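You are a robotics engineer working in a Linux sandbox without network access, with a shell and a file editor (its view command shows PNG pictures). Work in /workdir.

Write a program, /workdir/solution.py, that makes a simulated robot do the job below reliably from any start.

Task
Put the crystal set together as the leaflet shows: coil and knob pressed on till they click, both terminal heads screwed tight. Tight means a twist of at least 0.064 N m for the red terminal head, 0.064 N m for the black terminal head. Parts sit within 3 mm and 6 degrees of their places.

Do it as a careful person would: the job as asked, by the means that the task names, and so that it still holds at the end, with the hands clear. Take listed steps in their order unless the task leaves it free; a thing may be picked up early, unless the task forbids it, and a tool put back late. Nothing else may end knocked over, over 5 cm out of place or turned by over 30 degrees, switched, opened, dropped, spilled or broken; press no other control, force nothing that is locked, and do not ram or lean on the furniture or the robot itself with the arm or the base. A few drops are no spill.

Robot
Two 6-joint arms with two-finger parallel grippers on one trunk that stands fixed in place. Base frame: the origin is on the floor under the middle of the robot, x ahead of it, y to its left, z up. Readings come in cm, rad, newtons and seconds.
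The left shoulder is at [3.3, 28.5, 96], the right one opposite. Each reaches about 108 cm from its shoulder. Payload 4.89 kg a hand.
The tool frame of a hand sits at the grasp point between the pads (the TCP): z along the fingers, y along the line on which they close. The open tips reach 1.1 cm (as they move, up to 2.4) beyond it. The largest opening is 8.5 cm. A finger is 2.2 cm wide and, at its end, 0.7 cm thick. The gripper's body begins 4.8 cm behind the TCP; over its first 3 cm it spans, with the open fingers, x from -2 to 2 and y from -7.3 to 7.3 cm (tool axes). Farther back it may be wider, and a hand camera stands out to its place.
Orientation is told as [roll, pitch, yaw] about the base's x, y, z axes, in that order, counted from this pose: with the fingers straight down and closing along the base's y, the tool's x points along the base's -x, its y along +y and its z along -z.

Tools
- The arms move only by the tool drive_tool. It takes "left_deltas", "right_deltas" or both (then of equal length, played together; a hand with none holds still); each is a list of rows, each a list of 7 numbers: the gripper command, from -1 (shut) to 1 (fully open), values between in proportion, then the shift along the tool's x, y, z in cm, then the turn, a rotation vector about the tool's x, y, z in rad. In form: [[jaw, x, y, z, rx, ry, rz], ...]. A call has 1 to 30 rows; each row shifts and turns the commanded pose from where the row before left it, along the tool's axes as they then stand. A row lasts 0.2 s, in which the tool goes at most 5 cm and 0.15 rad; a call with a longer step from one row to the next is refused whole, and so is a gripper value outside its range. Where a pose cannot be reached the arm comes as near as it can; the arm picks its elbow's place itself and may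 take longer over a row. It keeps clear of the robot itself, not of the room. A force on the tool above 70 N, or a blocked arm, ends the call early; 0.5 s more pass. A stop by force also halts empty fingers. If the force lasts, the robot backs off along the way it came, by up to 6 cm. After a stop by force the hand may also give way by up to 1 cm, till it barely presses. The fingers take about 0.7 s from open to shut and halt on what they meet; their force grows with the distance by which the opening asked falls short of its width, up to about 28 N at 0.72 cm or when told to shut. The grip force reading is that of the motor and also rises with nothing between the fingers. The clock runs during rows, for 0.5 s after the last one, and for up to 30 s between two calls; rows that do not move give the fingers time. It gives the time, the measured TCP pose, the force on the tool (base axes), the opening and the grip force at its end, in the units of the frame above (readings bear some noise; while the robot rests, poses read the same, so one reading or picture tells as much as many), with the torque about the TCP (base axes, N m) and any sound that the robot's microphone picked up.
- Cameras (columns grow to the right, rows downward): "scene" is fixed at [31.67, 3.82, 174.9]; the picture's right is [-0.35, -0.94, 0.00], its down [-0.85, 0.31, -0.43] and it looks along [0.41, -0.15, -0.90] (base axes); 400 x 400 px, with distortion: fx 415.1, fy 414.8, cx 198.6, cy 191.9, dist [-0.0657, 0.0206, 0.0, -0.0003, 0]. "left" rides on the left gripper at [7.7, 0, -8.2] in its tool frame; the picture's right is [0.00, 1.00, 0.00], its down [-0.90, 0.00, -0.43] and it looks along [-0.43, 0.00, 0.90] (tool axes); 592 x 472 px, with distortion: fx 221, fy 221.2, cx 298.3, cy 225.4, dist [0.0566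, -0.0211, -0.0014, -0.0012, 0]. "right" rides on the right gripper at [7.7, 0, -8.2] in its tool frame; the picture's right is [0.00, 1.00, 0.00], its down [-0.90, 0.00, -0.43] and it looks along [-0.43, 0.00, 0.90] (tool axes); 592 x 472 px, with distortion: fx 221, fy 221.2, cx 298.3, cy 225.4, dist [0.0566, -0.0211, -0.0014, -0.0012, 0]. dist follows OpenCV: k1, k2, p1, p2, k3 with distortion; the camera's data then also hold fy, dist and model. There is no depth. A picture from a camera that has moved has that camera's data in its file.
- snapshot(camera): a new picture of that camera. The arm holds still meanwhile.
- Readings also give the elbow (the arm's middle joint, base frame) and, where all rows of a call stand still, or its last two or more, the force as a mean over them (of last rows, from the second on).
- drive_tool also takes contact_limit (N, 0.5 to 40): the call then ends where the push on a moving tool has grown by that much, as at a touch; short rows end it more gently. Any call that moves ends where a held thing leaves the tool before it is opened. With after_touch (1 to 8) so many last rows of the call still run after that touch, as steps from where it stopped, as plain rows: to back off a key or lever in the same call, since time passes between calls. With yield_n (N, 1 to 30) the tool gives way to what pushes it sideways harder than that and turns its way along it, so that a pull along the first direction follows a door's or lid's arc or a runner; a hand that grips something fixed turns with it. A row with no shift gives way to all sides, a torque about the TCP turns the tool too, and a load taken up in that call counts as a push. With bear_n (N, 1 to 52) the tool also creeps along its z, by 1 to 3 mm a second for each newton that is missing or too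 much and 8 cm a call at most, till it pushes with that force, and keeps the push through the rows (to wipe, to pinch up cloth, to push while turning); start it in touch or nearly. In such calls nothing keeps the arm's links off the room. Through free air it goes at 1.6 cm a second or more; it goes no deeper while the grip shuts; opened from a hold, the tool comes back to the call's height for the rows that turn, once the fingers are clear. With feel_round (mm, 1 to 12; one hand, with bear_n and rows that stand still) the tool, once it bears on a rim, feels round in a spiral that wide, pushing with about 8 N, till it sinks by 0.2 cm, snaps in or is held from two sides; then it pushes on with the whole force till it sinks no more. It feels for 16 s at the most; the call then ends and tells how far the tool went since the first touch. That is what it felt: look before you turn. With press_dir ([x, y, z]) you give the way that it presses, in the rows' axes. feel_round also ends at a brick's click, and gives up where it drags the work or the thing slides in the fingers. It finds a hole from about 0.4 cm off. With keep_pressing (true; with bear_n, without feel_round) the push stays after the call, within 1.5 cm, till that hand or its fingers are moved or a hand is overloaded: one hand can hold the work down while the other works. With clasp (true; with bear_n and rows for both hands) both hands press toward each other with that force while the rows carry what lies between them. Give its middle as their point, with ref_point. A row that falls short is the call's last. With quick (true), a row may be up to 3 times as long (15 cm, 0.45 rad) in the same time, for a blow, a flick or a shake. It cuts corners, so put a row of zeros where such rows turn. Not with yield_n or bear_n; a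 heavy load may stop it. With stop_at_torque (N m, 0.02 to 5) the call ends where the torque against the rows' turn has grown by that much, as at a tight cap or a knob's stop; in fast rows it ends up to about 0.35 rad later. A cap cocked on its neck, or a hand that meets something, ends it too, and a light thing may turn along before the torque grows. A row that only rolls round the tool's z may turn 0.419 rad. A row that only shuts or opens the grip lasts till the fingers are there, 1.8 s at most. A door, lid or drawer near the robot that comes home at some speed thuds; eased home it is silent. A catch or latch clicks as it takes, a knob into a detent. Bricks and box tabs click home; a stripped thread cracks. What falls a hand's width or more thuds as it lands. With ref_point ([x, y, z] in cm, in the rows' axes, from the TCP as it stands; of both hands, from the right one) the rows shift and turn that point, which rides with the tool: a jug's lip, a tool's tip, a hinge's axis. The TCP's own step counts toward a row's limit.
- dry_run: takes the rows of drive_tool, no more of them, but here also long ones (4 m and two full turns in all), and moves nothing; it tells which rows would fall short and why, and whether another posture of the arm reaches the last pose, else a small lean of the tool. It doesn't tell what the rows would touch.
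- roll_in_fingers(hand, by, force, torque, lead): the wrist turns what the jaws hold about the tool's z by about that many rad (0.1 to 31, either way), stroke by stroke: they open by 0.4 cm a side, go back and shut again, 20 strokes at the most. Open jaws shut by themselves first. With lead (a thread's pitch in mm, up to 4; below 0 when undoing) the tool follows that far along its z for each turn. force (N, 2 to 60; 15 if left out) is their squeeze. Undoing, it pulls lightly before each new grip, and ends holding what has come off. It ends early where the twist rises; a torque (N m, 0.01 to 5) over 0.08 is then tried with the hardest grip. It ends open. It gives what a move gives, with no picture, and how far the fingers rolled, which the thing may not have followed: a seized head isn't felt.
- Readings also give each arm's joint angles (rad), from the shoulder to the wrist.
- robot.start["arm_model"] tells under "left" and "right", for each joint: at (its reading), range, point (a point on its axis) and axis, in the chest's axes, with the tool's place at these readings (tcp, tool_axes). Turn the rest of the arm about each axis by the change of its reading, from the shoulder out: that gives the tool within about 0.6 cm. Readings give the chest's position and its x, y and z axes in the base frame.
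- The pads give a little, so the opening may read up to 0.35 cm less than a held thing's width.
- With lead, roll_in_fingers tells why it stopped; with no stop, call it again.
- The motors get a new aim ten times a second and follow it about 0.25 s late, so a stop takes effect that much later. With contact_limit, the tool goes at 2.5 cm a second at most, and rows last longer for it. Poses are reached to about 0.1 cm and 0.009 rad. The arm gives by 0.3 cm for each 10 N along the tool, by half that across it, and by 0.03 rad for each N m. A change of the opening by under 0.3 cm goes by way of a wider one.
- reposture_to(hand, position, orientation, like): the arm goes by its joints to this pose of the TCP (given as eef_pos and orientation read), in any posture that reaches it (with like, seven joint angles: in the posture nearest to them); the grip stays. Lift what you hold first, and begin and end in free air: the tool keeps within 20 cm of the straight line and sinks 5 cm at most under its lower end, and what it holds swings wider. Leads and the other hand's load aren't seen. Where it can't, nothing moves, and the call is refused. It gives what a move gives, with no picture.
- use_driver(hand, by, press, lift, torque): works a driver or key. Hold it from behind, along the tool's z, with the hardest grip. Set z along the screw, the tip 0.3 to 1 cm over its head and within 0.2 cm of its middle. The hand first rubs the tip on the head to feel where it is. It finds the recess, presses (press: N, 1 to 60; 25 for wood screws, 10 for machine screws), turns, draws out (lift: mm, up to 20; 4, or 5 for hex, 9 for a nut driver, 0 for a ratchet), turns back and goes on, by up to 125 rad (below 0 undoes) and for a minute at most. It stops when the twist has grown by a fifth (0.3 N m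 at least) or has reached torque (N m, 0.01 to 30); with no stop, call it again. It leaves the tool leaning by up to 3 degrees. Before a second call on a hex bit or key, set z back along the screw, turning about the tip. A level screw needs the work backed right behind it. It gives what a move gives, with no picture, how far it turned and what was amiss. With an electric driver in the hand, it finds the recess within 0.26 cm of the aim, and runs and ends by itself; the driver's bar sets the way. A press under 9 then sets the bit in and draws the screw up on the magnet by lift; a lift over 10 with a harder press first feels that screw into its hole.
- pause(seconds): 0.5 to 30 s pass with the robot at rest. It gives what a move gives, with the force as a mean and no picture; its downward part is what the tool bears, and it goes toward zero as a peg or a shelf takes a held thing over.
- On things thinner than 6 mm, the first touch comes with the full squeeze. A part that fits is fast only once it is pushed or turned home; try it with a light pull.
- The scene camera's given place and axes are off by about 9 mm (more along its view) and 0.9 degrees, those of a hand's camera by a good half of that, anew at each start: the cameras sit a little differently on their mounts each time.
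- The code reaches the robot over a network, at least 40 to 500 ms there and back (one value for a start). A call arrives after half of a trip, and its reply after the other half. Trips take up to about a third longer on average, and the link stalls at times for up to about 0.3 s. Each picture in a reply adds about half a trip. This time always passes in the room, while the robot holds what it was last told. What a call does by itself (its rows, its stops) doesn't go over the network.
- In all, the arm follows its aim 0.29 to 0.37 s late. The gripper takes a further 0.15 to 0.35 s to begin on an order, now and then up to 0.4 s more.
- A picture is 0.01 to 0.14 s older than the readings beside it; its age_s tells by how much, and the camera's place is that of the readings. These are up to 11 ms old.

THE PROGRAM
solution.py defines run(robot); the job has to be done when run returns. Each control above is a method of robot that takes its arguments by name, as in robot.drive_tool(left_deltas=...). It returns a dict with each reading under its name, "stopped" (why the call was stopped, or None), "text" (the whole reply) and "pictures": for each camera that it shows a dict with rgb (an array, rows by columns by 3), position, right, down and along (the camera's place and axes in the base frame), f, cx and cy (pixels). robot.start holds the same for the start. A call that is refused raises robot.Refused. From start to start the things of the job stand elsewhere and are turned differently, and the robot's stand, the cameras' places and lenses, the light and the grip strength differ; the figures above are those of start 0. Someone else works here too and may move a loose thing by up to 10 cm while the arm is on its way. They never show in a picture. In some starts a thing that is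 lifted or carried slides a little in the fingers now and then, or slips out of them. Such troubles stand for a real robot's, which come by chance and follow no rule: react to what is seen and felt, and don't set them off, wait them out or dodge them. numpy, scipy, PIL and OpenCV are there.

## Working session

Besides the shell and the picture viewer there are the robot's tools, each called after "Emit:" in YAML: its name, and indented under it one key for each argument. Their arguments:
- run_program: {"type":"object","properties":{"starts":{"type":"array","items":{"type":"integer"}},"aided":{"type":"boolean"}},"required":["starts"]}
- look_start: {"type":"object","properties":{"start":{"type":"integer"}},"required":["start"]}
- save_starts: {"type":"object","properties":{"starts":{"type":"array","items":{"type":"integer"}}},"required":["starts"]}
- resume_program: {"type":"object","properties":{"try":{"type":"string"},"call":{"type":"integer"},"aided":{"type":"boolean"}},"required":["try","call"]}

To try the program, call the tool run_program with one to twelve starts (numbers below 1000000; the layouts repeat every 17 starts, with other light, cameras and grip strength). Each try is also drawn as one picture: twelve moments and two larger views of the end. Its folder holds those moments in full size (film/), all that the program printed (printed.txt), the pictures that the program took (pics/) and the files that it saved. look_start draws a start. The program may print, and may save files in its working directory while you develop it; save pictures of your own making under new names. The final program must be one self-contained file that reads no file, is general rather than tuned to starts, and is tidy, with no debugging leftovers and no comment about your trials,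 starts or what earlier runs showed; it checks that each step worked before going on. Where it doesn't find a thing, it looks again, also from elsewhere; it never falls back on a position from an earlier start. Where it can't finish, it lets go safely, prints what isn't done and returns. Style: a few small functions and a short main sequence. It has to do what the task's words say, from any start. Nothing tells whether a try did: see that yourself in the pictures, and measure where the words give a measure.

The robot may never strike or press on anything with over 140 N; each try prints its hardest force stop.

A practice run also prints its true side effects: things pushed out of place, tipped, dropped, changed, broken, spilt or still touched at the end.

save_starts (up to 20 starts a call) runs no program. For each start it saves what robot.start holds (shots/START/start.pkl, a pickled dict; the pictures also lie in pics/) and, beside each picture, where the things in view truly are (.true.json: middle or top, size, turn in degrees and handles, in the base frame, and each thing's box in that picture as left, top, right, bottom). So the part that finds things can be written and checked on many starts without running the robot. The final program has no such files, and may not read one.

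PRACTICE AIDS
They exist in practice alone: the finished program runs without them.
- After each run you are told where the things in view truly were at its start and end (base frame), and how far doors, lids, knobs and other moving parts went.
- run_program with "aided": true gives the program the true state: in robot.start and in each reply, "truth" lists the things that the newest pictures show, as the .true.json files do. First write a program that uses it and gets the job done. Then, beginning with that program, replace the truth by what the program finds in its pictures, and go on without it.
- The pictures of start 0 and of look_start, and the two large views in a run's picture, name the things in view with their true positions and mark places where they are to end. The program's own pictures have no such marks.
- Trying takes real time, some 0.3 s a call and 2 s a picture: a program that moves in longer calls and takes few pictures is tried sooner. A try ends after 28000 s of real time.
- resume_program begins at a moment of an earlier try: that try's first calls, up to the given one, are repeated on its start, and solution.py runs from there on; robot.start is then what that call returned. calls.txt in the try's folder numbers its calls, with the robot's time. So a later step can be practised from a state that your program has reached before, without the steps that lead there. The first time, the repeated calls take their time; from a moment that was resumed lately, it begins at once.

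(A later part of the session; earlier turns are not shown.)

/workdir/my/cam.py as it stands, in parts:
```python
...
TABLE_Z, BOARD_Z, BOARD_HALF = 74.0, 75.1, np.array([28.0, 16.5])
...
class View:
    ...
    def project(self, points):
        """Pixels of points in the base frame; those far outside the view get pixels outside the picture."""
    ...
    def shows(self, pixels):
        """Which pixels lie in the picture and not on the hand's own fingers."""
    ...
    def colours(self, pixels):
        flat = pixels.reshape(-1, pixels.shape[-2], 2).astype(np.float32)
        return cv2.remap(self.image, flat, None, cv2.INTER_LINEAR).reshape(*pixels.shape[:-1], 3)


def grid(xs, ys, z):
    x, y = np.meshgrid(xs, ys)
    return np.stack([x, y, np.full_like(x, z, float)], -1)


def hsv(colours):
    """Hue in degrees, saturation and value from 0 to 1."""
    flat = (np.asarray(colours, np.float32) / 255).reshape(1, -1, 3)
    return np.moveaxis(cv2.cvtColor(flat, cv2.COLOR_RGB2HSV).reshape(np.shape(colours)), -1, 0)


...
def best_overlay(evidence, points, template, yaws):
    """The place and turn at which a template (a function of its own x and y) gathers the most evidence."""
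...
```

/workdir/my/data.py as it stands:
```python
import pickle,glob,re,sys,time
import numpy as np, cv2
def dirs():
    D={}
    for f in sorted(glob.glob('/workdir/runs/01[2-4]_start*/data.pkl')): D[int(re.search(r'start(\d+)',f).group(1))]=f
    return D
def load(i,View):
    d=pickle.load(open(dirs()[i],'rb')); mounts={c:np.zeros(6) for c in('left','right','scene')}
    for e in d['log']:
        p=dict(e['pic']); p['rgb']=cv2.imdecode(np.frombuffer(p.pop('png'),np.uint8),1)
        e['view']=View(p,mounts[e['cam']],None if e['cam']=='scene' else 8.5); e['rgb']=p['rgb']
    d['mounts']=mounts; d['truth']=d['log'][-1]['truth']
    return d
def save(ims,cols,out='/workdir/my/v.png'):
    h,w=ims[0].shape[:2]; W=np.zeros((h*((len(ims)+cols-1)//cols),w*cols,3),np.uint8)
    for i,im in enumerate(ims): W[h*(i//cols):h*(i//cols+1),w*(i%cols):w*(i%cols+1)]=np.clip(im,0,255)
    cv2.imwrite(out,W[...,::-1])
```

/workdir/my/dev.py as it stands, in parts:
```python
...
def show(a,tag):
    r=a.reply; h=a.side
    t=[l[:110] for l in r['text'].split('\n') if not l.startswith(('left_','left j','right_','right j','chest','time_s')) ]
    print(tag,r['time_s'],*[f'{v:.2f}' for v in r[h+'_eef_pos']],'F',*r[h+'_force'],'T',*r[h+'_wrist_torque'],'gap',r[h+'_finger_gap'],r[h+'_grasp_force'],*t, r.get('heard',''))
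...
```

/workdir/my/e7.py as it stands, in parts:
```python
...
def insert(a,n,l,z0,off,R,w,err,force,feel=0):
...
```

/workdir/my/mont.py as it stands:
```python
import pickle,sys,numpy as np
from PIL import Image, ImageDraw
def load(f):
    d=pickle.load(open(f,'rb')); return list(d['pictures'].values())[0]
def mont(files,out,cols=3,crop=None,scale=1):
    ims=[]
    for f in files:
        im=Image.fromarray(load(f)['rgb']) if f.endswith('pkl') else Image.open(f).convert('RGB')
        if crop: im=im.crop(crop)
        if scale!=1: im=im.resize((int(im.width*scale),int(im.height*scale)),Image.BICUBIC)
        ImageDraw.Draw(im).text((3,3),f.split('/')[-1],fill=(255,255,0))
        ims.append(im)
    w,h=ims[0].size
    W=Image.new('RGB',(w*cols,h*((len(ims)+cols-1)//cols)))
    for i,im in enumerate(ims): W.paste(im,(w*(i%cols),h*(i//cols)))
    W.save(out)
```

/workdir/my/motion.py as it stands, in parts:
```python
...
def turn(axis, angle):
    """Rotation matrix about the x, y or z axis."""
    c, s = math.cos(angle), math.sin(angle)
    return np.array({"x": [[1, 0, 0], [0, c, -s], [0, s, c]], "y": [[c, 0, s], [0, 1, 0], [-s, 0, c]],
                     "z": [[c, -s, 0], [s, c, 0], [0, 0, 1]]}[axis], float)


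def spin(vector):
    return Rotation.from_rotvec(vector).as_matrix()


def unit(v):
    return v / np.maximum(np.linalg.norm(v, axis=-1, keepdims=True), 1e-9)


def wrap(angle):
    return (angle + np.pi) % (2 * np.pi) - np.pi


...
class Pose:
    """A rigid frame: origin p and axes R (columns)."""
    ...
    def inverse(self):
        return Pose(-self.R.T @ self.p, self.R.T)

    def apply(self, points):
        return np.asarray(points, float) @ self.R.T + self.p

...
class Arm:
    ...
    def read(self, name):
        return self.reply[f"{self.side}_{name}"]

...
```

View /workdir/my/v.png

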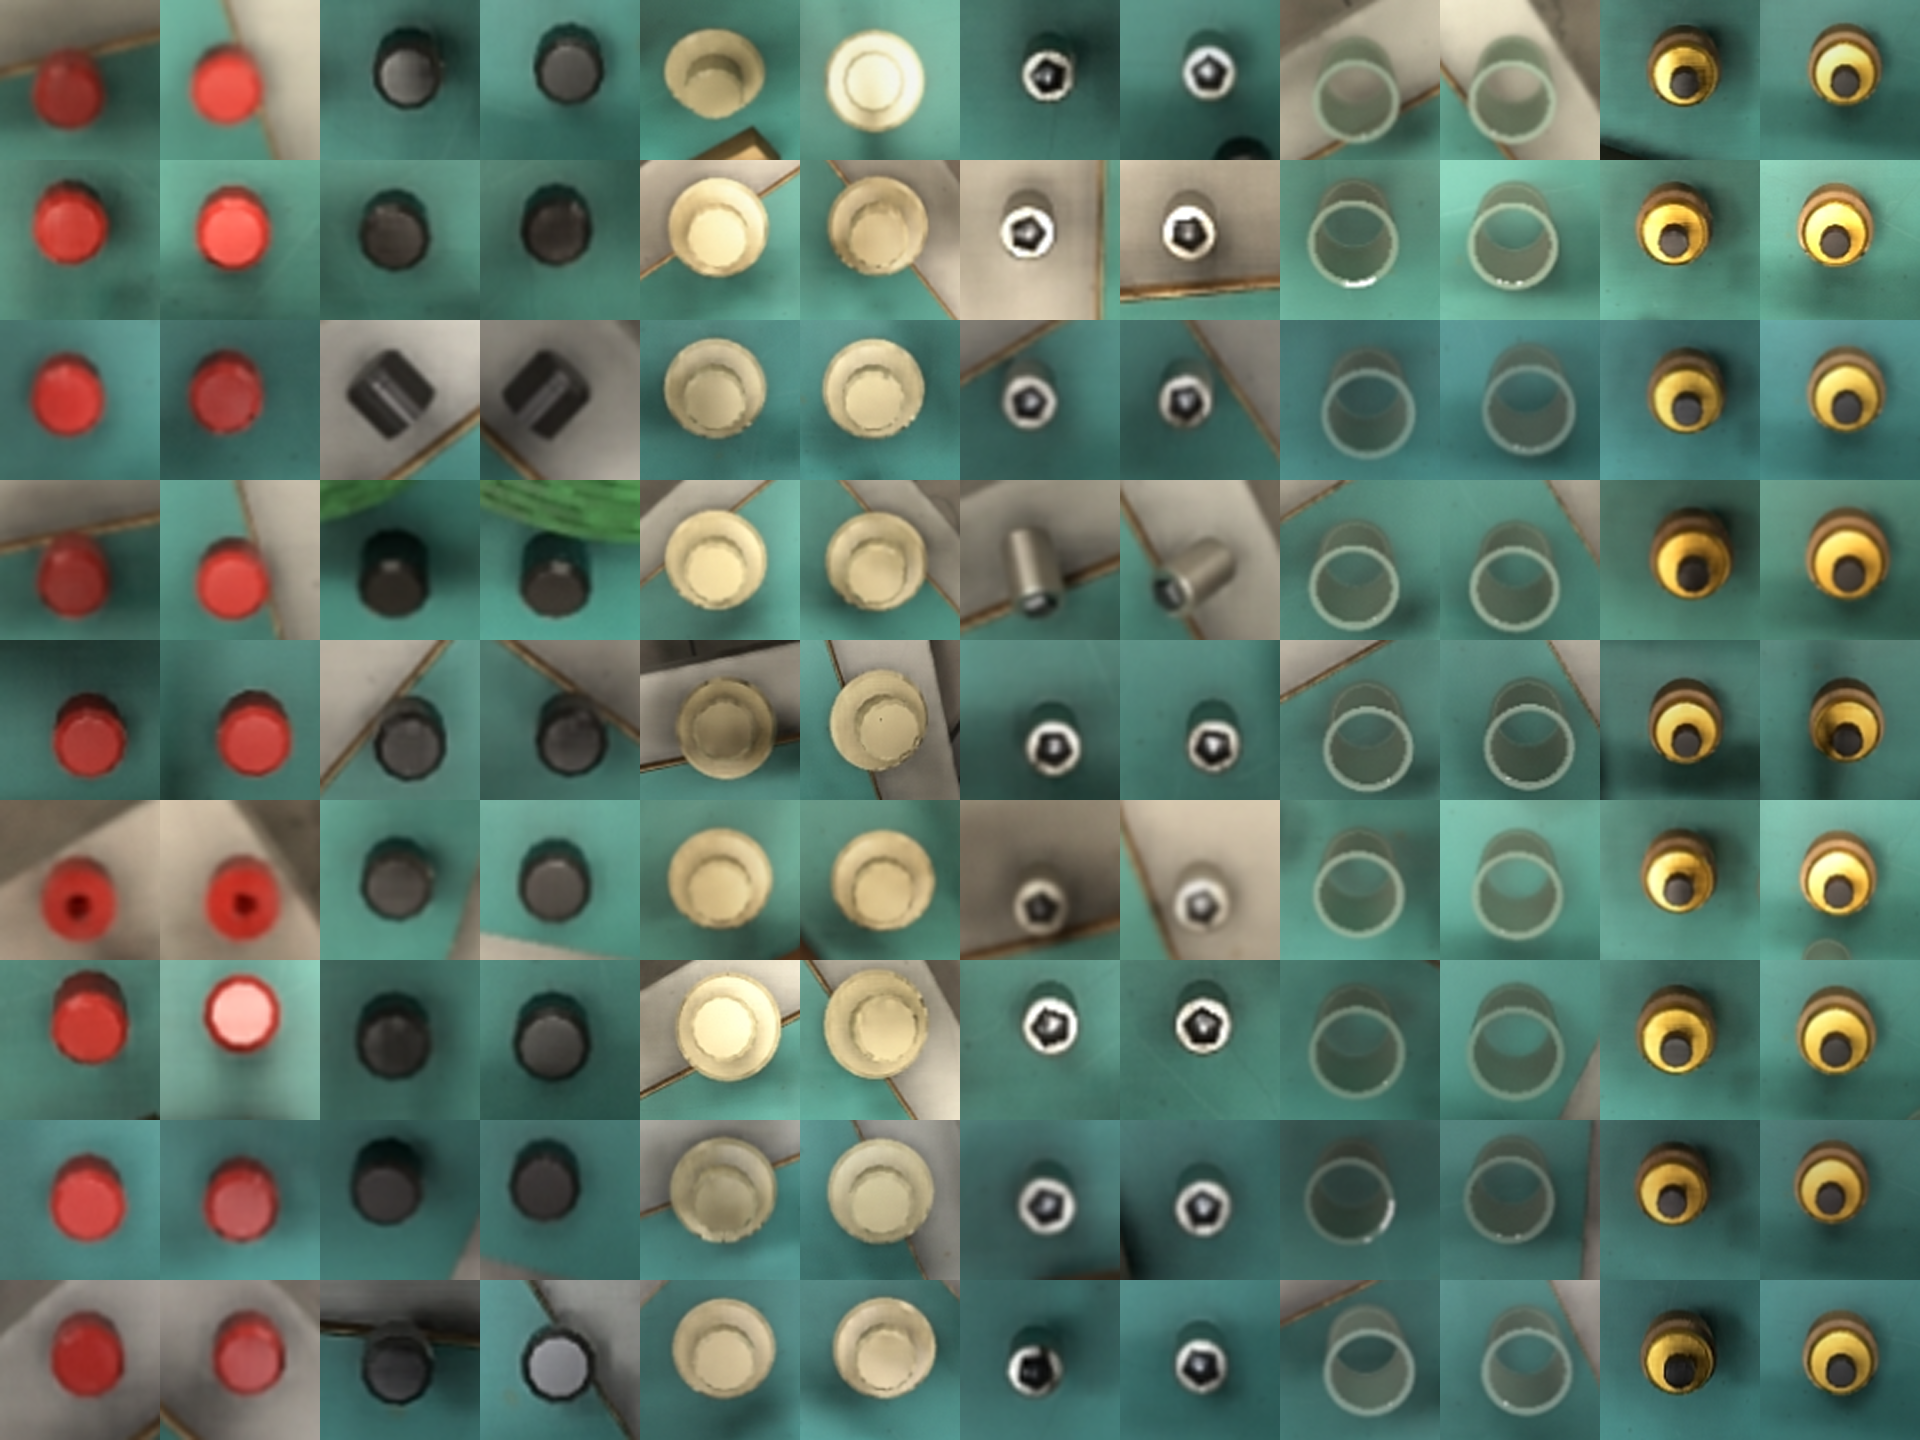

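```bash
cd /workdir && cat > my/edges.py <<'E'


# ---------------------------------------------------------------- fitting shapes to pictures

def ring(radius, z, x=0.0, y=0.0):
    """Points on a level circle, each followed by the circle's direction there."""
    angle = np.linspace(0, 2 * np.pi, int(np.clip(radius * 24, 10, 48)), endpoint=False)
    c, s = np.cos(angle), np.sin(angle)
    return np.c_[x + radius * c, y + radius * s, z + 0 * c, -s, c, 0 * c]


def segment(start, end):
    start, end = np.array(start, float), np.array(end, float)
    count = int(np.clip(np.linalg.norm(end - start) * 4, 1, 24))
    shares = 0.04 + 0.92 * (np.arange(count)[:, None] + 0.5) / count
    return np.c_[start + shares * (end - start), np.tile(unit(end - start), (count, 1))]


def rectangle(half_x, half_y, z, x=0.0, y=0.0):
    corners = [(x + i * half_x, y + j * half_y, z) for i, j in ((-1, -1), (1, -1), (1, 1), (-1, 1))]
    return np.vstack([segment(a, b) for a, b in zip(corners, corners[1:] + corners[:1])])


class Shape:
    """A solid of revolution, given as (radius, height) corners of its side, and further edges on it."""

    def __init__(self, side=(), marks=(), glass=False, frame=Pose([0, 0, 0])):
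        self.side, self.glass, self.frame = np.reshape(side, (-1, 2)), glass, frame
        rims = [self.placed(ring(radius, z)) for radius, z in self.side if radius > 0.2]
        self.sharp = np.vstack(rims + list(marks))

    def placed(self, edges):
        return np.c_[self.frame.apply(edges[:, :3]), edges[:, 3:] @ self.frame.R.T]

    def hides(self, points, eye):
        """Which points have the solid between them and the eye."""
        if self.glass or not len(self.side):
            return np.zeros(len(points), bool)
        points, eye = self.frame.inverse().apply(points), self.frame.inverse().apply(eye)
        rays = points[:, None] + unit(eye - points)[:, None] * np.geomspace(0.12, 12, 28)[:, None]
        radius = np.interp(rays[..., 2], self.side[:, 1], self.side[:, 0], left=0, right=0)
        return (np.hypot(rays[..., 0], rays[..., 1]) < radius - 0.004).any(1)

    def edges(self, eye):
        """The edges and outlines that show from the eye."""
        edges = [self.sharp]
        x, y, _ = self.frame.inverse().apply(eye)
        for (r0, z0), (r1, z1) in zip(self.side, self.side[1:]):
            if r0 == r1 and 0.2 < r0 < 0.5 * math.hypot(x, y):
                for angle in math.atan2(y, x) + np.array([-1, 1]) * math.acos(r0 / math.hypot(x, y)):
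                    spot = r0 * math.cos(angle), r0 * math.sin(angle)
                    edges.append(self.placed(segment((*spot, z0), (*spot, z1))))
        edges = np.vstack(edges)
        return edges[~self.hides(edges[:, :3], eye)]


def match_edges(view, shape, pose, window, cover=()):
    """Looks across each visible edge of the shape for the likeliest edge in the picture, up to window pixels away."""
    eye = view.camera.p
    edges = shape.edges(pose.inverse().apply(eye))
    points, directions = pose.apply(edges[:, :3]), edges[:, 3:] @ pose.R.T
    seen = view.shows(view.project(points))
    for other, place in cover:
        seen &= ~other.hides(place.inverse().apply(points), place.inverse().apply(eye))
    points, directions = points[seen], directions[seen]
    if not len(points):
        return points, points, np.zeros(0), np.zeros(0)
    pixels, ahead, *nudged = view.project(points + 0.01 * np.array([0 * points, directions, *(0 * points + np.eye(3)[:, None])]))
    along = unit(ahead - pixels)
    across = along[:, ::-1] * [1, -1]
    steps = np.arange(-window - 1, window + 1.01, 0.5)
    samples = pixels[:, None] + steps[:, None] * across[:, None]
    before, after = view.colours(samples - 0.6 * along[:, None]), view.colours(samples + 0.6 * along[:, None])
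    profile = np.log(before + after + 60)
    slope = np.linalg.norm(profile[:, 2:] - profile[:, :-2], axis=2)
    sideways = np.linalg.norm(np.log((after + 30) / (before + 30)), axis=2)[:, 2:-2] / 1.2
    left, here, right = slope[:, :-2], slope[:, 1:-1], slope[:, 2:]
    strengths = (here - sideways).clip(0) * (here >= left) * (here >= right)
    offsets = steps[2:-2] + 0.25 * (left - right) / np.minimum(left - 2 * here + right, -1e-6)
    best = np.arange(len(points)), np.argmax(np.sqrt(strengths) * np.exp(-(steps[2:-2] / window) ** 2), 1)
    gradients = 100 * ((np.array(nudged) - pixels) * across).sum(2).T
    return points, gradients, offsets[best].clip(-window, window), strengths[best]


def fit(shape, pose, views, freedom, windows, cover=(), mount_freedom=0.0):
    """Moves the pose until the shape's edges lie on those in the views.

    freedom tells how far it may be expected to shift along and turn about x, y and z of the base frame,
    mount_freedom the same for the mount of the one camera that took the views.
    """
    scale = np.r_[freedom, mount_freedom * np.array([1, 1, 1, 0.02, 0.02, 0.02])]
    moved = np.zeros(12)
    for window in windows:
        rows, misses, weights = [], [], []
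        for view in views:
            points, gradients, offsets, strengths = match_edges(view, shape, pose, window, cover)
            camera = view.camera
            rows.append(np.c_[gradients, np.cross(points - pose.p, gradients),
                              -gradients @ view.given.R, -np.cross(points - camera.p, gradients) @ camera.R] * scale)
            misses.append(offsets)
            weights.append(strengths ** 2 / (strengths ** 2 + 0.04 ** 2))
        rows, misses, weights = np.vstack(rows), np.concatenate(misses), np.concatenate(weights)
        step = np.zeros(12)
        for _ in range(4):
            trust = weights / (1 + ((misses - rows @ step) / (0.25 * window)) ** 2) / window ** 2
            step = np.linalg.solve(rows.T * trust @ rows + np.eye(12), rows.T @ (trust * misses) - moved)
        moved += step
        step *= scale
        pose = Pose(pose.p + step[:3], spin(step[3:6]) @ pose.R)
        views[0].mount += step[6:]
    return pose


def support(shape, pose, views, cover=()):
    """How well the views bear out each visible edge point of the shape, from 0 to 1."""
    _, _, offsets, strengths = map(np.concatenate, zip(*(match_edges(view, shape, pose, 1.5, cover) for view in views)))
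    return strengths ** 2 / (strengths ** 2 + 0.03 ** 2) * np.exp(-(offsets / 0.9) ** 2)
E
cat > my/base.py <<'E'


# ---------------------------------------------------------------- finding things

BASE_HALF = (9.5, 6.8)
SEAT, RED_POST, BLACK_POST, SHAFT, SOCKET = (-5.2, 1.8), (-6.8, -4.4), (6.8, -4.4), (0.8, -2.8), (3.78, 3.8)
BASE = Shape(marks=[
    rectangle(*BASE_HALF, 79.15), rectangle(8.9, 6.2, 79.6), rectangle(1.77, 0.98, 81.4, *SOCKET),
    ring(1.9, 79.9, *SEAT), ring(1.14, 80.6, *SEAT), ring(0.82, 80.6, *SEAT),
    ring(1.1, 80.0, *RED_POST), ring(1.1, 80.0, *BLACK_POST), ring(0.62, 80.27, *SHAFT),
    ring(0.23, 81.4, SOCKET[0] - 0.95, SOCKET[1]), ring(0.23, 81.4, SOCKET[0] + 0.95, SOCKET[1])])
BOARD = Shape(marks=[rectangle(*BOARD_HALF, BOARD_Z)])
SLIDING = np.array([1.0, 1.0, 0.0, 0.0, 0.0, 0.1])


def mean_over(views, points, measure):
    """The mean of measure(colours) at each point over the views that show it."""
    total, count = 0.0, 0.0
    for view in views:
        pixels = view.project(points)
        seen = view.shows(pixels)
        total, count = total + seen * measure(view.colours(pixels)), count + seen
    return total / np.maximum(count, 1)


def is_warm(colours):
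    hue, saturation, value = hsv(colours)
    return ((hue < 60) | (hue > 340)) & (saturation > 0.4) & (value > 0.15)


def base_template(x, y):
    """Where the base is of wood, brass or red (above 0), and where not."""
    rim = np.maximum(abs(x) - BASE_HALF[0], abs(y) - BASE_HALF[1]) + 0.2
    spots = (np.hypot(x - SEAT[0], y - SEAT[1]) < 2) | (np.hypot(x - RED_POST[0], y - RED_POST[1]) < 1.3)
    return np.where((abs(rim) < 0.6) | spots, 1.0, -0.3 * (rim < 2))


def find_base(views, board):
    """A rough frame for the base; None if it does not show."""
    points = grid(np.arange(-42, 42, 0.4), np.arange(-42, 42, 0.4), 79.5) + board.p
    on_board = (abs(board.inverse().apply(points)[..., :2]) < BOARD_HALF + 4).all(-1)
    score, base = best_overlay(on_board * mean_over(views, points, is_warm), points, base_template, np.arange(0, 2 * np.pi, 0.06))
    return base if score > 30 else None
E
cat > /tmp/t.py <<'E'
import sys; sys.path.insert(0,'my')
for f in 'motion cam edges base'.split(): exec(open(f'my/{f}.py').read())
from data import *
np.set_printoptions(precision=3,suppress=True,linewidth=200)
out={}
for i in dirs():
    d=load(i,View); board=Pose(*d['board']); T=d['truth']['crystal set']; t0=time.time()
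    V=lambda c,*tags:[e['view'] for e in d['log'] if e['cam']==c and e['tag'] in tags]
    views=V('right','survey')
    points = grid(np.arange(-42, 42, 0.4), np.arange(-42, 42, 0.4), 79.5) + board.p
    on_board = (abs(board.inverse().apply(points)[..., :2]) < BOARD_HALF + 4).all(-1)
    sc,b=best_overlay(on_board * mean_over(views, points, is_warm), points, base_template, np.arange(0, 2 * np.pi, 0.06))
    e0=np.r_[b.p[:2]-T['centre'][:2],wrap(b.yaw-np.radians(T['yaw']))]
    b=fit(BASE,b,V('right','base','survey'),SLIDING,[14,10,8,6,4,3,2,1.5,1.5],mount_freedom=1)
    b2=fit(BASE,b,V('left','base'),SLIDING*0,[14,10,8,6,4,3,2,1.5,1.5],mount_freedom=1)
    b2=fit(BASE,b,V('left','base'),SLIDING,[2,1.5,1.5],mount_freedom=1)
    s=[support(BASE,b,[v]).mean() for v in V('right','base')+V('left','base')]
    bo=fit(BOARD,board,V('right','base','survey'),SLIDING,[14,10,6,4,3,2])
    print(i,round(sc),e0,b.p[:2]-T['centre'][:2],round(np.degrees(wrap(b.yaw-np.radians(T['yaw']))),2),(b2.p-b.p)[:2],np.round(s,2),d['mounts']['right'][:3],round(support(BOARD,bo,views).mean(),2),round(time.time()-t0,1))
    out[i]=dict(mounts=d['mounts'],base=(b.p,b.R),board=(bo.p,bo.R))
pickle.dump(out,open('my/cal.pkl','wb'))
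E
python3 /tmp/t.py
```

```text
34 139 [ 0.2   -0.3   -0.036] [0.108 0.005] 0.09 [-0.097 -0.065] [0.75 0.72 0.68 0.58 0.56 0.57] [ 0.184 -0.024 -1.248] 0.54 2.2
35 166 [-0.6   -0.3   -0.031] [-0.042 -0.008] -0.18 [-0.044  0.079] [0.69 0.72 0.73 0.58 0.61 0.6 ] [-0.077  0.378 -0.919] 0.5 1.9
36 200 [ 0.1    0.5   -0.017] [-0.048 -0.04 ] -0.11 [0.08 0.05] [0.69 0.68 0.67 0.61 0.71 0.58] [-0.312 -0.194 -0.582] 0.47 2.3
37 271 [ 0.1   -0.3   -0.003] [-0.038 -0.   ] 0.22 [ 0.125 -0.062] [0.78 0.66 0.65 0.42 0.46 0.36] [-0.058  0.405  0.574] 0.54 2.5
38 175 [-0.4   -0.3   -0.002] [-0.004  0.018] -0.02 [-0.073 -0.056] [0.73 0.77 0.78 0.61 0.59 0.59] [-0.544  0.116 -0.545] 0.38 2.5
39 163 [-0.4   -0.1    0.033] [-0.028  0.004] 0.18 [ 0.009 -0.098] [0.69 0.7  0.69 0.51 0.44 0.48] [ 0.353  0.245 -0.766] 0.55 2.3
40 228 [-0.    -0.3   -0.011] [-0.021  0.042] -0.45 [ 0.085 -0.033] [0.76 0.74 0.78 0.49 0.56 0.5 ] [ 0.479  0.195 -0.289] 0.5 2.0
41 215 [-0.     0.3   -0.016] [-0.022  0.11 ] 0.57 [ 0.031 -0.104] [0.74 0.81 0.69 0.5  0.48 0.46] [-0.037  0.164  0.159] 0.48 2.2
42 225 [-0.1  -0.   -0.02] [-0.098  0.018] -0.04 [ 0.071 -0.009] [0.77 0.76 0.72 0.6  0.56 0.54] [ 0.069 -0.172 -0.34 ] 0.65 2.1
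43 176 [ 0.2   -0.     0.023] [-0.018  0.062] -0.02 [ 0.105 -0.041] [0.77 0.74 0.71 0.46 0.55 0.43] [ 0.192 -0.335 -0.712] 0.54 2.0
44 217 [0.1   0.4   0.012] [-0.002 -0.024] 0.12 [-0.054  0.109] [0.76 0.76 0.8  0.56 0.51 0.46] [-0.407 -0.429 -0.643] 0.43 2.3
45 245 [ 0.4    0.3   -0.007] [ 0.036 -0.038] -0.38 [-0.04   0.087] [0.8  0.71 0.8  0.62 0.63 0.59] [ 0.119  0.046 -0.325] 0.58 2.4
46 254 [ 0.1    0.2   -0.038] [-0.084 -0.046] -0.03 [0.061 0.13 ] [0.73 0.67 0.61 0.48 0.37 0.47] [-0.042 -0.265 -0.405] 0.62 2.4
49 219 [-0.4   -0.6    0.023] [0.01  0.111] -0.13 [-0.039 -0.071] [0.66 0.8  0.78 0.62 0.61 0.61] [-0.044  0.606  0.286] 0.5 2.4
47 131 [-1.4   -0.5    0.094] [-0.073 -0.11 ] -0.2 [0.034 0.105] [0.68 0.77 0.82 0.58 0.54 0.57] [-0.241  0.471 -1.231] 0.57 2.3
48 209 [-0.5    0.1    0.032] [ 0.034 -0.039] -0.25 [-0.124  0.026] [0.58 0.67 0.68 0.47 0.55 0.44] [-0.099  0.243  0.702] 0.46 2.5
50 136 [-0.     0.1   -0.044] [ 0.046 -0.102] -0.26 [-0.094  0.062] [0.71 0.67 0.64 0.51 0.53 0.52] [ 0.178  0.387 -1.04 ] 0.26 2.1
```

```bash
cd /workdir && cat > /tmp/t.py <<'E'
import sys; sys.path.insert(0,'my')
for f in 'motion cam edges base'.split(): exec(open(f'my/{f}.py').read())
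from data import *
np.set_printoptions(precision=3,suppress=True,linewidth=200)
C=pickle.load(open('my/cal.pkl','rb'))
for i in [34,37,43,46]:
    d=load(i,View); T=d['truth']['crystal set']
    for c in ('left','right'): d['mounts'][c][:]=C[i]['mounts'][c]
    b=Pose(*C[i]['base'])
    V=lambda c,*tags:[e['view'] for e in d['log'] if e['cam']==c and e['tag'] in tags]
    for c in ('right','left'):
        b2=fit(BASE,b,V(c,'base'),SLIDING,[3,2,2,1.5,1.5,1.5],mount_freedom=1)
        print(i,c,b2.p[:2]-T['centre'][:2],round(np.degrees(b2.yaw)-T['yaw'],2),np.round([support(BASE,b2,[v]).mean() for v in V(c,'base')],2),d['mounts'][c],V(c,'base')[0].focus,V(c,'base')[0].middle)
        for v in V(c,'base'):
            b3=fit(BASE,b2,[v],np.array([1,1,1,0,0,.1]),[3,2,2,1.5,1.5]); print('     ',b3.p-b2.p,round(b3.yaw-b2.yaw,4),support(BASE,b3,[v]).mean().round(2),end='')
        print()
ims=[]
for v in V('left','base')[:2]:
    im=cv2.resize(v.image,None,fx=3,fy=3,interpolation=cv2.INTER_CUBIC)
    for u in v.project(match_edges(v,BASE,b2,2)[0]): cv2.circle(im,tuple(int(round(a)) for a in (u+.5)*3-.5),1,(255,0,255),-1)
    ims.append(im[50:850,480:1300])
save(ims,2)
E
python3 /tmp/t.py
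```

```text
34 right [0.104 0.005] 0.18 [0.75 0.73 0.69] [ 0.199 -0.077 -1.27  -0.004  0.003 -0.009] [221.  221.2] [298.3 225.4]
      [-0.005  0.005  0.   ] 0.0006 0.76      [ 0.01   0.001 -0.038] -0.0003 0.73      [-0.006 -0.009  0.031] 0.0003 0.69
34 left [ 0.008 -0.076] -0.21 [0.77 0.83 0.8 ] [-0.266  0.647 -1.175  0.005 -0.001  0.004] [221.  221.2] [298.3 225.4]
      [0.003 0.008 0.014] -0.0015 0.78      [ 0.006 -0.002 -0.009] 0.0005 0.83      [-0.003 -0.002  0.005] 0.0002 0.8
37 right [-0.033 -0.002] 0.07 [0.76 0.67 0.67] [-0.111  0.539  0.611  0.017  0.012 -0.001] [221.  221.2] [298.3 225.4]
      [-0.003 -0.01  -0.006] 0.001 0.77      [ 0.009  0.029 -0.01 ] -0.0001 0.68      [ 0.001 -0.026  0.017] -0.0015 0.68
37 left [ 0.091 -0.073] 0.62 [0.71 0.74 0.65] [ 0.12   0.713 -1.051  0.013  0.004 -0.016] [221.  221.2] [298.3 225.4]
      [0.    0.001 0.006] -0.0012 0.71      [-0.008 -0.001  0.006] 0.0004 0.74      [ 0.013  0.002 -0.037] 0.004 0.65
43 right [-0.023  0.06 ] -0.01 [0.78 0.75 0.71] [ 0.171 -0.375 -0.724 -0.003  0.003 -0.007] [221.  221.2] [298.3 225.4]
      [-0.    -0.005 -0.008] 0.0003 0.78      [-0.002  0.002 -0.005] 0.0009 0.75      [ 0.007 -0.001  0.013] -0.0008 0.71
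43 left [0.093 0.023] -0.11 [0.65 0.74 0.73] [-0.458 -0.116  1.132  0.002  0.001  0.001] [221.  221.2] [298.3 225.4]
      [ 0.003 -0.002  0.004] -0.0003 0.65      [-0.002  0.001  0.001] -0.0006 0.74      [ 0.001  0.002 -0.007] 0.0008 0.74
46 right [-0.085 -0.047] -0.13 [0.73 0.67 0.63] [-0.023 -0.148 -0.389  0.012 -0.001 -0.004] [221.  221.2] [298.3 225.4]
      [-0.001  0.003  0.013] 0.0012 0.73      [ 0.006 -0.003  0.007] -0.0011 0.68      [-0.003  0.001 -0.024] 0.0003 0.63
46 left [-0.022  0.085] -0.27 [0.79 0.74 0.75] [ 0.116  0.279 -0.51   0.008  0.001  0.003] [221.  221.2] [298.3 225.4]
      [-0.009 -0.006 -0.007] 0.0009 0.79      [ 0.004  0.013 -0.023] -0.0007 0.75      [ 0.001 -0.008 -0.001] -0.0009 0.75
```

View /workdir/my/v.png

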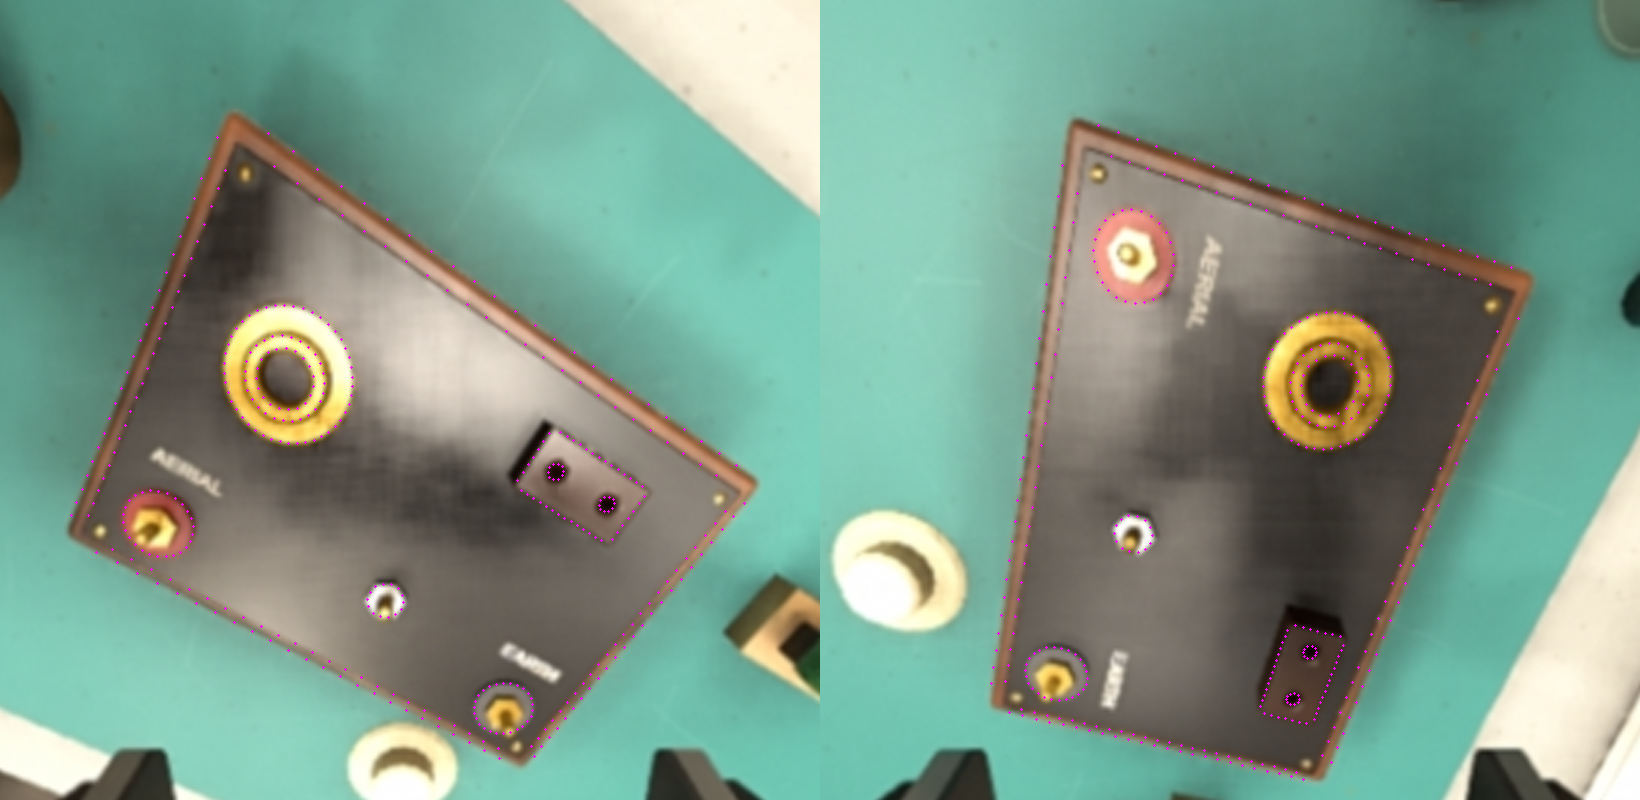

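```bash
cd /workdir && cat > /tmp/cal.py <<'E'
import sys; sys.path.insert(0,'my')
for f in 'motion cam edges base'.split(): exec(open(f'my/{f}.py').read())
from data import *
out={}; crops=[]
for i in dirs():
    d=load(i,View); board=Pose(*d['board'])
    V=lambda c,*tags:[e['view'] for e in d['log'] if e['cam']==c and e['tag'] in tags]
    b=find_base(V('right','survey'),board); B={}
    for c in('right','left'): B[c]=fit(BASE,b,V(c,'base','survey'),SLIDING,[14,10,8,6,4,3,2,1.5,1.5,1.5],mount_freedom=1); b=B[c]
    bo=fit(BOARD,board,V('right','base','survey'),SLIDING,[14,10,6,4,3,2])
    out[i]=dict(mounts=d['mounts'],base={c:(b.p,b.R) for c,b in B.items()},board=(bo.p,bo.R))
    T=d['truth'].get('teal job board')
    print(i,np.round(bo.inverse().apply(d['truth']['whisker cap']['centre'])[:2],2),np.round(bo.inverse().apply(d['truth']['green ring coil']['centre'])[:2],2),T and (np.round(bo.p[:2]-T['centre'][:2],2),T['size']))
pickle.dump(out,open('my/cal.pkl','wb'))
E
python3 /tmp/cal.py
cat >> my/data.py <<'E'
def loadc(i,View,Pose):
    d=load(i,View); C=pickle.load(open('/workdir/my/cal.pkl','rb'))[i]
    for c in('left','right'): d['mounts'][c][:]=C['mounts'][c]
    d['base']={c:Pose(*b) for c,b in C['base'].items()}; d['board']=Pose(*C['board'])
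    d['V']=lambda c,*tags:[e['view'] for e in d['log'] if c in(e['cam'],None) and e['tag'] in tags]
    return d
def overlay(v,pts,centre,s,size=400):
    u=v.project(np.array(centre,float)); k=size/s
    M=np.array([[k,0,size/2-k*u[0]],[0,k,size/2-k*u[1]]])
    im=cv2.warpAffine(v.image,M,(size,size),flags=cv2.INTER_CUBIC)
    for p in (v.project(pts) if len(pts) else []): cv2.circle(im,tuple(int(round(a)) for a in M@[*p,1]),1,(255,0,255),-1)
    return im
E
cat > /tmp/t.py <<'E'
import sys; sys.path.insert(0,'my')
for f in 'motion cam edges base'.split(): exec(open(f'my/{f}.py').read())
from data import *
S={'red terminal head':Shape([(.95,0),(.95,1.35),(.75,1.6)]),
'cream skirted knob':Shape([(2.6,0),(2.6,.3),(1.5,.3),(1.5,2)]),
'crystal cup':Shape([(.7,0),(.7,2),(.45,2),(.1,2.35)]),
'glass tube':Shape([(1.53,0),(1.53,4)],[ring(1.28,4)],glass=True),
'whisker cap':Shape([(1.9,0),(1.9,1.8),(1.6,1.8),(1.6,2.7),(.65,2.7),(.65,4.2)]),
'green ring coil':Shape([(3,-.68),(3,.68)],[ring(1.7,.68),ring(1.7,-.68)],frame=Pose([0,0,5.8],turn('x',np.pi/2)))}
ims=[]
for i in (44,49):
  d=loadc(i,View,Pose)
  for k in (0,1):
    for n,s in S.items():
        T=d['truth'][n]; p=Pose([*T['centre'][:2],T['foot_top_z'][0]],turn('z',np.radians(T['yaw'])))
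        V=d['V'](None,n); v=V[0]
        if k: v=max(d['V']('right','survey','base'),key=lambda v:v.shows(v.project(p.p))*min(np.hypot(*(v.camera.p-p.p)[:2]),18)/np.linalg.norm(v.camera.p-p.p)**2)
        p=fit(s,p,V,SLIDING*.1,[2,1.5])
        ims.append(overlay(v,match_edges(v,s,p,2)[0],T['centre'],max(T['size'])*1.5*221/np.linalg.norm(v.camera.p-p.p)+12,330))
save(ims,6)
E
python3 /tmp/t.py
```

```text
34 [-17.59   4.11] [17.43  5.1 ] (array([-0.02, -0.15]), [56.0, 33.0, 3.7])
35 [-17.56   4.2 ] [17.44  5.13] (array([-0.06, -0.19]), [56.0, 33.0, 3.7])
36 [-15.05   4.16] [19.88  5.19] (array([-1.86,  1.53]), [56.0, 33.0, 3.7])
37 [-17.49   4.13] [17.58  5.17] (array([-0.08, -0.11]), [56.0, 33.0, 3.7])
38 [-19.4    4.11] [15.61  5.17] (array([ 1.31, -1.42]), [56.0, 33.0, 3.7])
39 [-17.37   4.08] [17.63  5.16] (array([-0.21,  0.03]), [56.0, 33.0, 3.7])
40 [-17.59   4.13] [17.48  5.15] (array([-0.1 , -0.07]), [56.0, 33.0, 3.7])
41 [-17.54   4.1 ] [17.54  5.01] (array([-0.07,  0.02]), [56.0, 33.0, 3.7])
42 [-17.47   4.17] [17.58  5.4 ] (array([-0.25, -0.12]), [56.0, 33.0, 3.7])
43 [-17.5   4.1] [17.55  5.16] (array([-0.12, -0.02]), [56.0, 33.0, 3.7])
44 [-16.31   4.15] [18.7   5.12] (array([-0.14,  1.17]), [56.0, 33.0, 3.7])
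45 [-17.57   4.2 ] [17.43  5.15] (array([-0.06, -0.2 ]), [56.0, 33.0, 3.7])
46 [-17.63   4.21] [17.37  5.25] (array([-0.  , -0.24]), [56.0, 33.0, 3.7])
49 [-17.42   4.02] [17.58  5.01] (array([-0.09,  0.05]), [56.0, 33.0, 3.7])
47 [-17.53   4.2 ] [17.54  5.18] (array([-0.07, -0.16]), [56.0, 33.0, 3.7])
48 [-17.58   4.1 ] [17.34  5.08] (array([-0.  , -0.19]), [56.0, 33.0, 3.7])
50 [-15.75   3.88] [19.2   4.96] (array([-1.16,  1.27]), [56.0, 33.0, 3.7])
```

View /workdir/my/v.png

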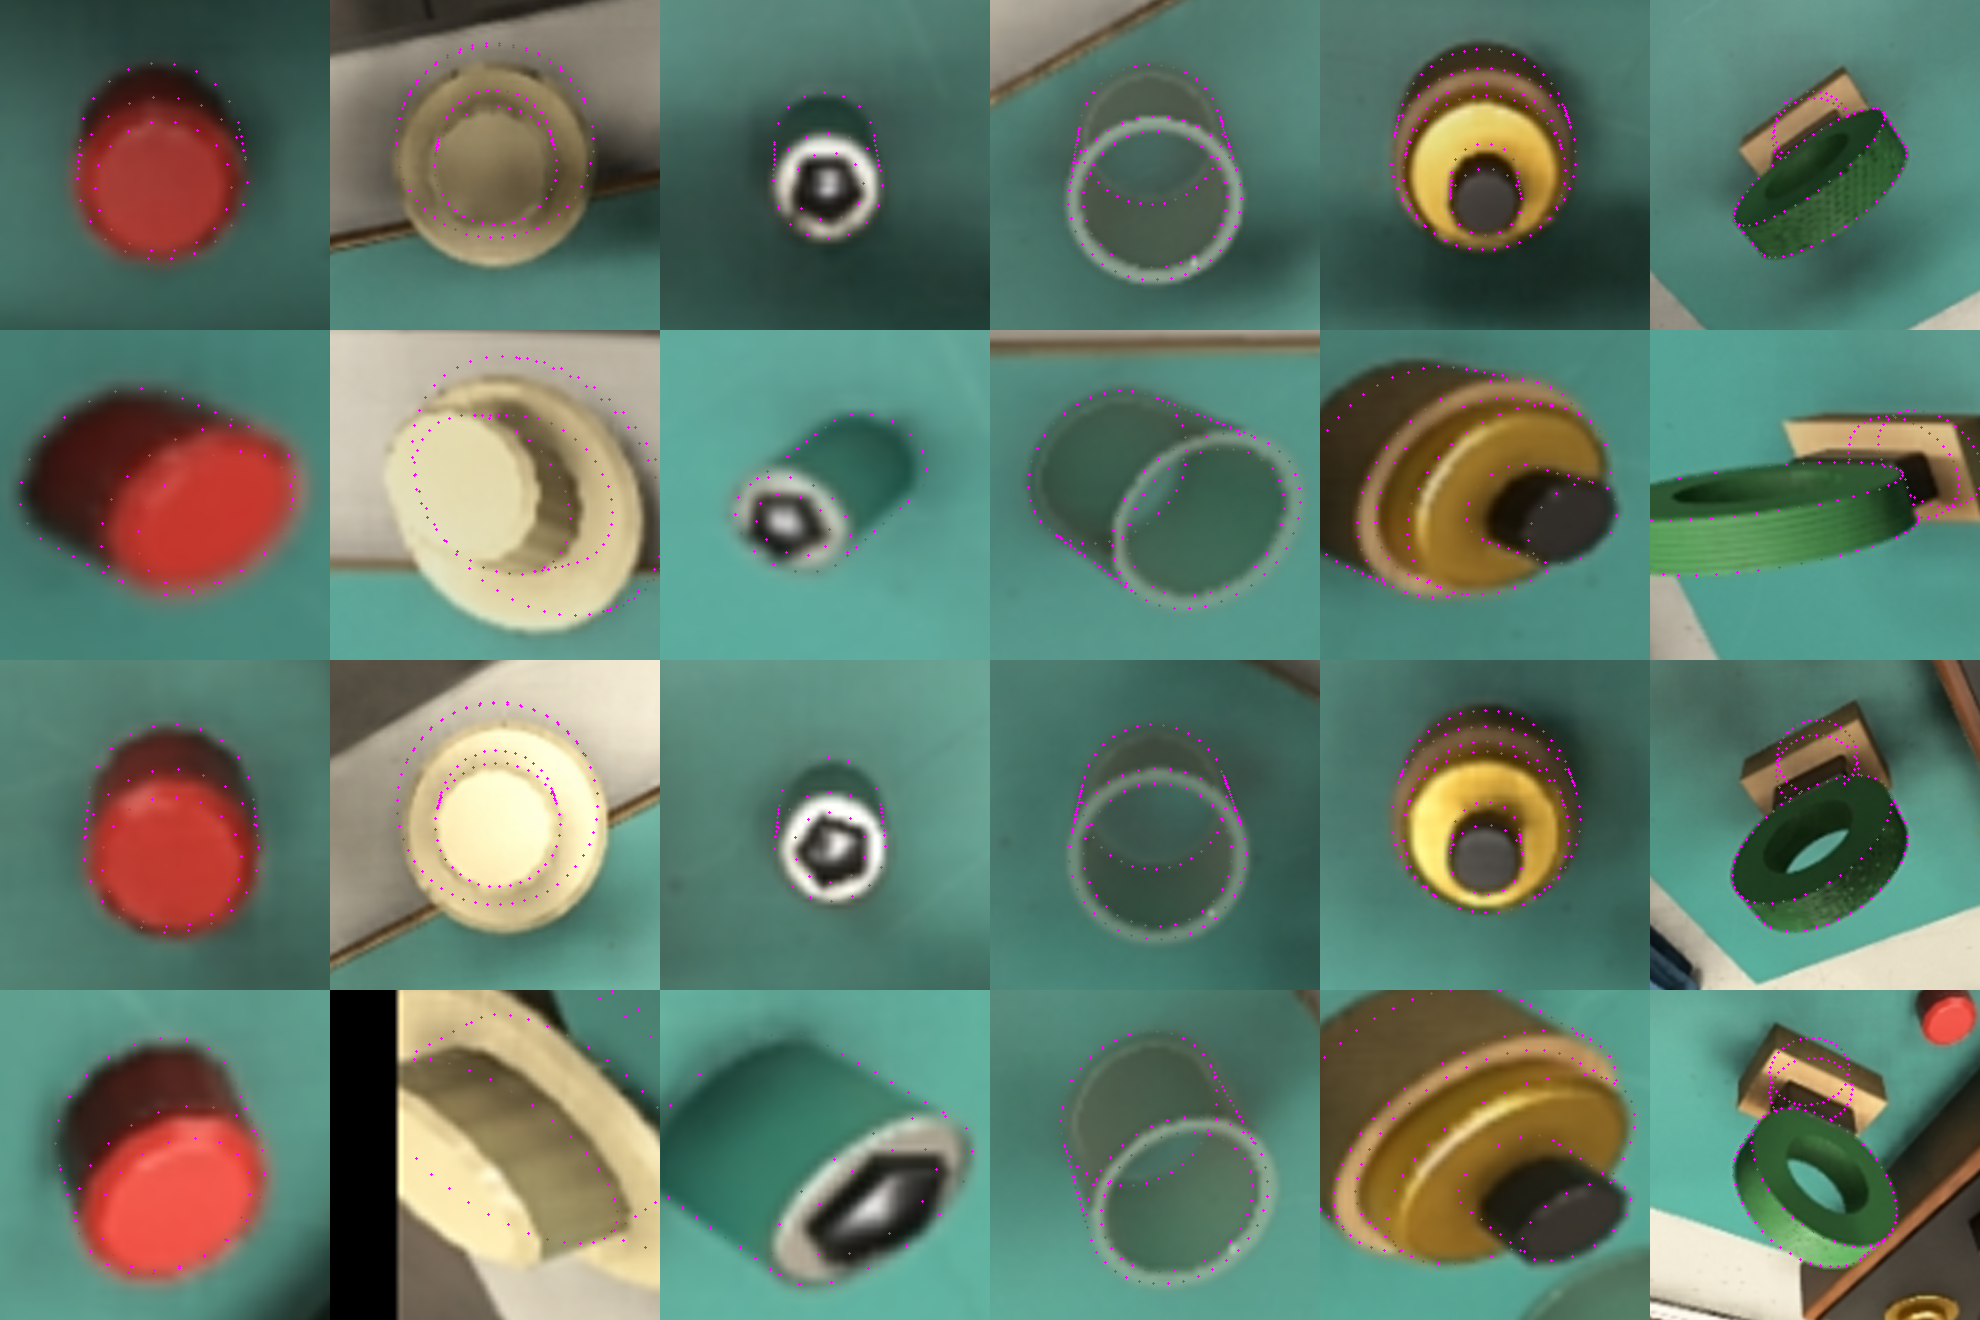

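```bash
cd /workdir && cat > /tmp/t.py <<'E'
import sys; sys.path.insert(0,'my')
for f in 'motion cam edges base'.split(): exec(open(f'my/{f}.py').read())
from data import *
def coil(r,h,ri,z,bx,by,bz):
    s=Shape([(r,-h),(r,h)],frame=Pose([0,0,z],turn('x',np.pi/2)))
    s.sharp=np.vstack([s.sharp,s.placed(ring(ri,h)),s.placed(ring(ri,-h)),rectangle(bx,by,bz)]); return s
M={'red terminal head':(lambda r,h,r2,h2:Shape([(r,0),(r,h),(r2,h2)]),[.95,1.35,.75,1.6]),
'black terminal head':(lambda r,h,r2,h2:Shape([(r,0),(r,h),(r2,h2)]),[.95,1.35,.75,1.6]),
'cream skirted knob':(lambda r,h,r2,h2,h3:Shape([(r,0),(r,h),(r2,h2),(r2,h3)]),[2.6,.3,1.5,.5,2]),
'crystal cup':(lambda r,h,r2,h2:Shape([(r,0),(r,h),(r2,h2),(.1,2.35)]),[.7,2,.45,2.01]),
'glass tube':(lambda r,h,r2:Shape([(r,0),(r,h)],[ring(r2,h)],glass=True),[1.53,4,1.28]),
'whisker cap':(lambda r0,h0,r1,h1,h2,r3,h3,h4:Shape([(r0,-.8),(r0,h0),(r1,h1),(r1,h2),(r3,h3),(r3,h4)]),[1.9,1.8,1.6,1.81,2.6,.65,2.7,4.2]),
'green ring coil':(coil,[3,.68,1.6,5.8,1.4,.6,2.7])}
D=[loadc(i,View,Pose) for i in (35,37,38,39,41,42,45,47)]
for n,(mk,x) in M.items():
    x=np.array(x,float); inst=[]
    for d in D:
        T=d['truth'][n]
        if T['tilt']: continue
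        p=Pose([*T['centre'][:2],T['foot_top_z'][0]],turn('z',np.radians(T['yaw'])))
        c=[e['cam'] for e in d['log'] if e['tag']==n][0]
        V=d['V'](None,n)+sorted([v for v in d['V'](c,'survey','base') if v.shows(v.project(p.p))],key=lambda v:np.linalg.norm(v.camera.p-p.p))[:3]
        inst.append([p,V,T])
    f=lambda x:np.mean(np.concatenate([support(s,p,V) for s in [mk(*x)] for p,V,_ in inst]))
    for st in (.08,.05,.03,.02):
        for I in inst: I[0]=fit(mk(*x),I[0],I[1],SLIDING*.1,[2,1.5])
        b=f(x)
        for k in range(len(x)):
            for sg in(1,-1):
                while True:
                    y=x.copy(); y[k]+=sg*st; c=f(y)
                    if c>b+1e-4: x,b=y,c
                    else: break
    print(n,x.round(2),round(b,2),np.std([p.p[:2]-T['centre'][:2] for p,V,T in inst],0).round(3),flush=True)
E
time python3 /tmp/t.py; python3 -c "
import sys; sys.path.insert(0,'my')
from mont import *
mont([f'runs/006_start8/{n}_{k}.pkl' for k in ['lift','side'] for n in ['red_terminal_head','cream_skirted_knob','crystal_cup','glass_tube','whisker_cap','green_ring_coil']],'my/v.png',6,(218,130,378,380),2)"
```

```text
red terminal head [0.9  1.5  0.72 1.68] 0.73 [0.043 0.066]
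black terminal head [0.91 1.51 0.72 1.65] 0.75 [0.046 0.048]
cream skirted knob [2.6  0.14 1.48 0.47 1.87] 0.71 [0.058 0.074]
crystal cup [0.66 1.98 0.39 2.06] 0.73 [0.054 0.066]
glass tube [1.56 4.06 1.31] 0.6 [0.049 0.051]
whisker cap [1.89 1.75 1.6  1.91 2.54 0.65 3.23 4.12] 0.66 [0.076 0.068]
green ring coil [2.98 0.68 1.68 5.82 1.29 0.52 2.7 ] 0.75 [0.048 0.051]
real	0m50.960s
user	0m33.578s
sys	0m17.574s
```

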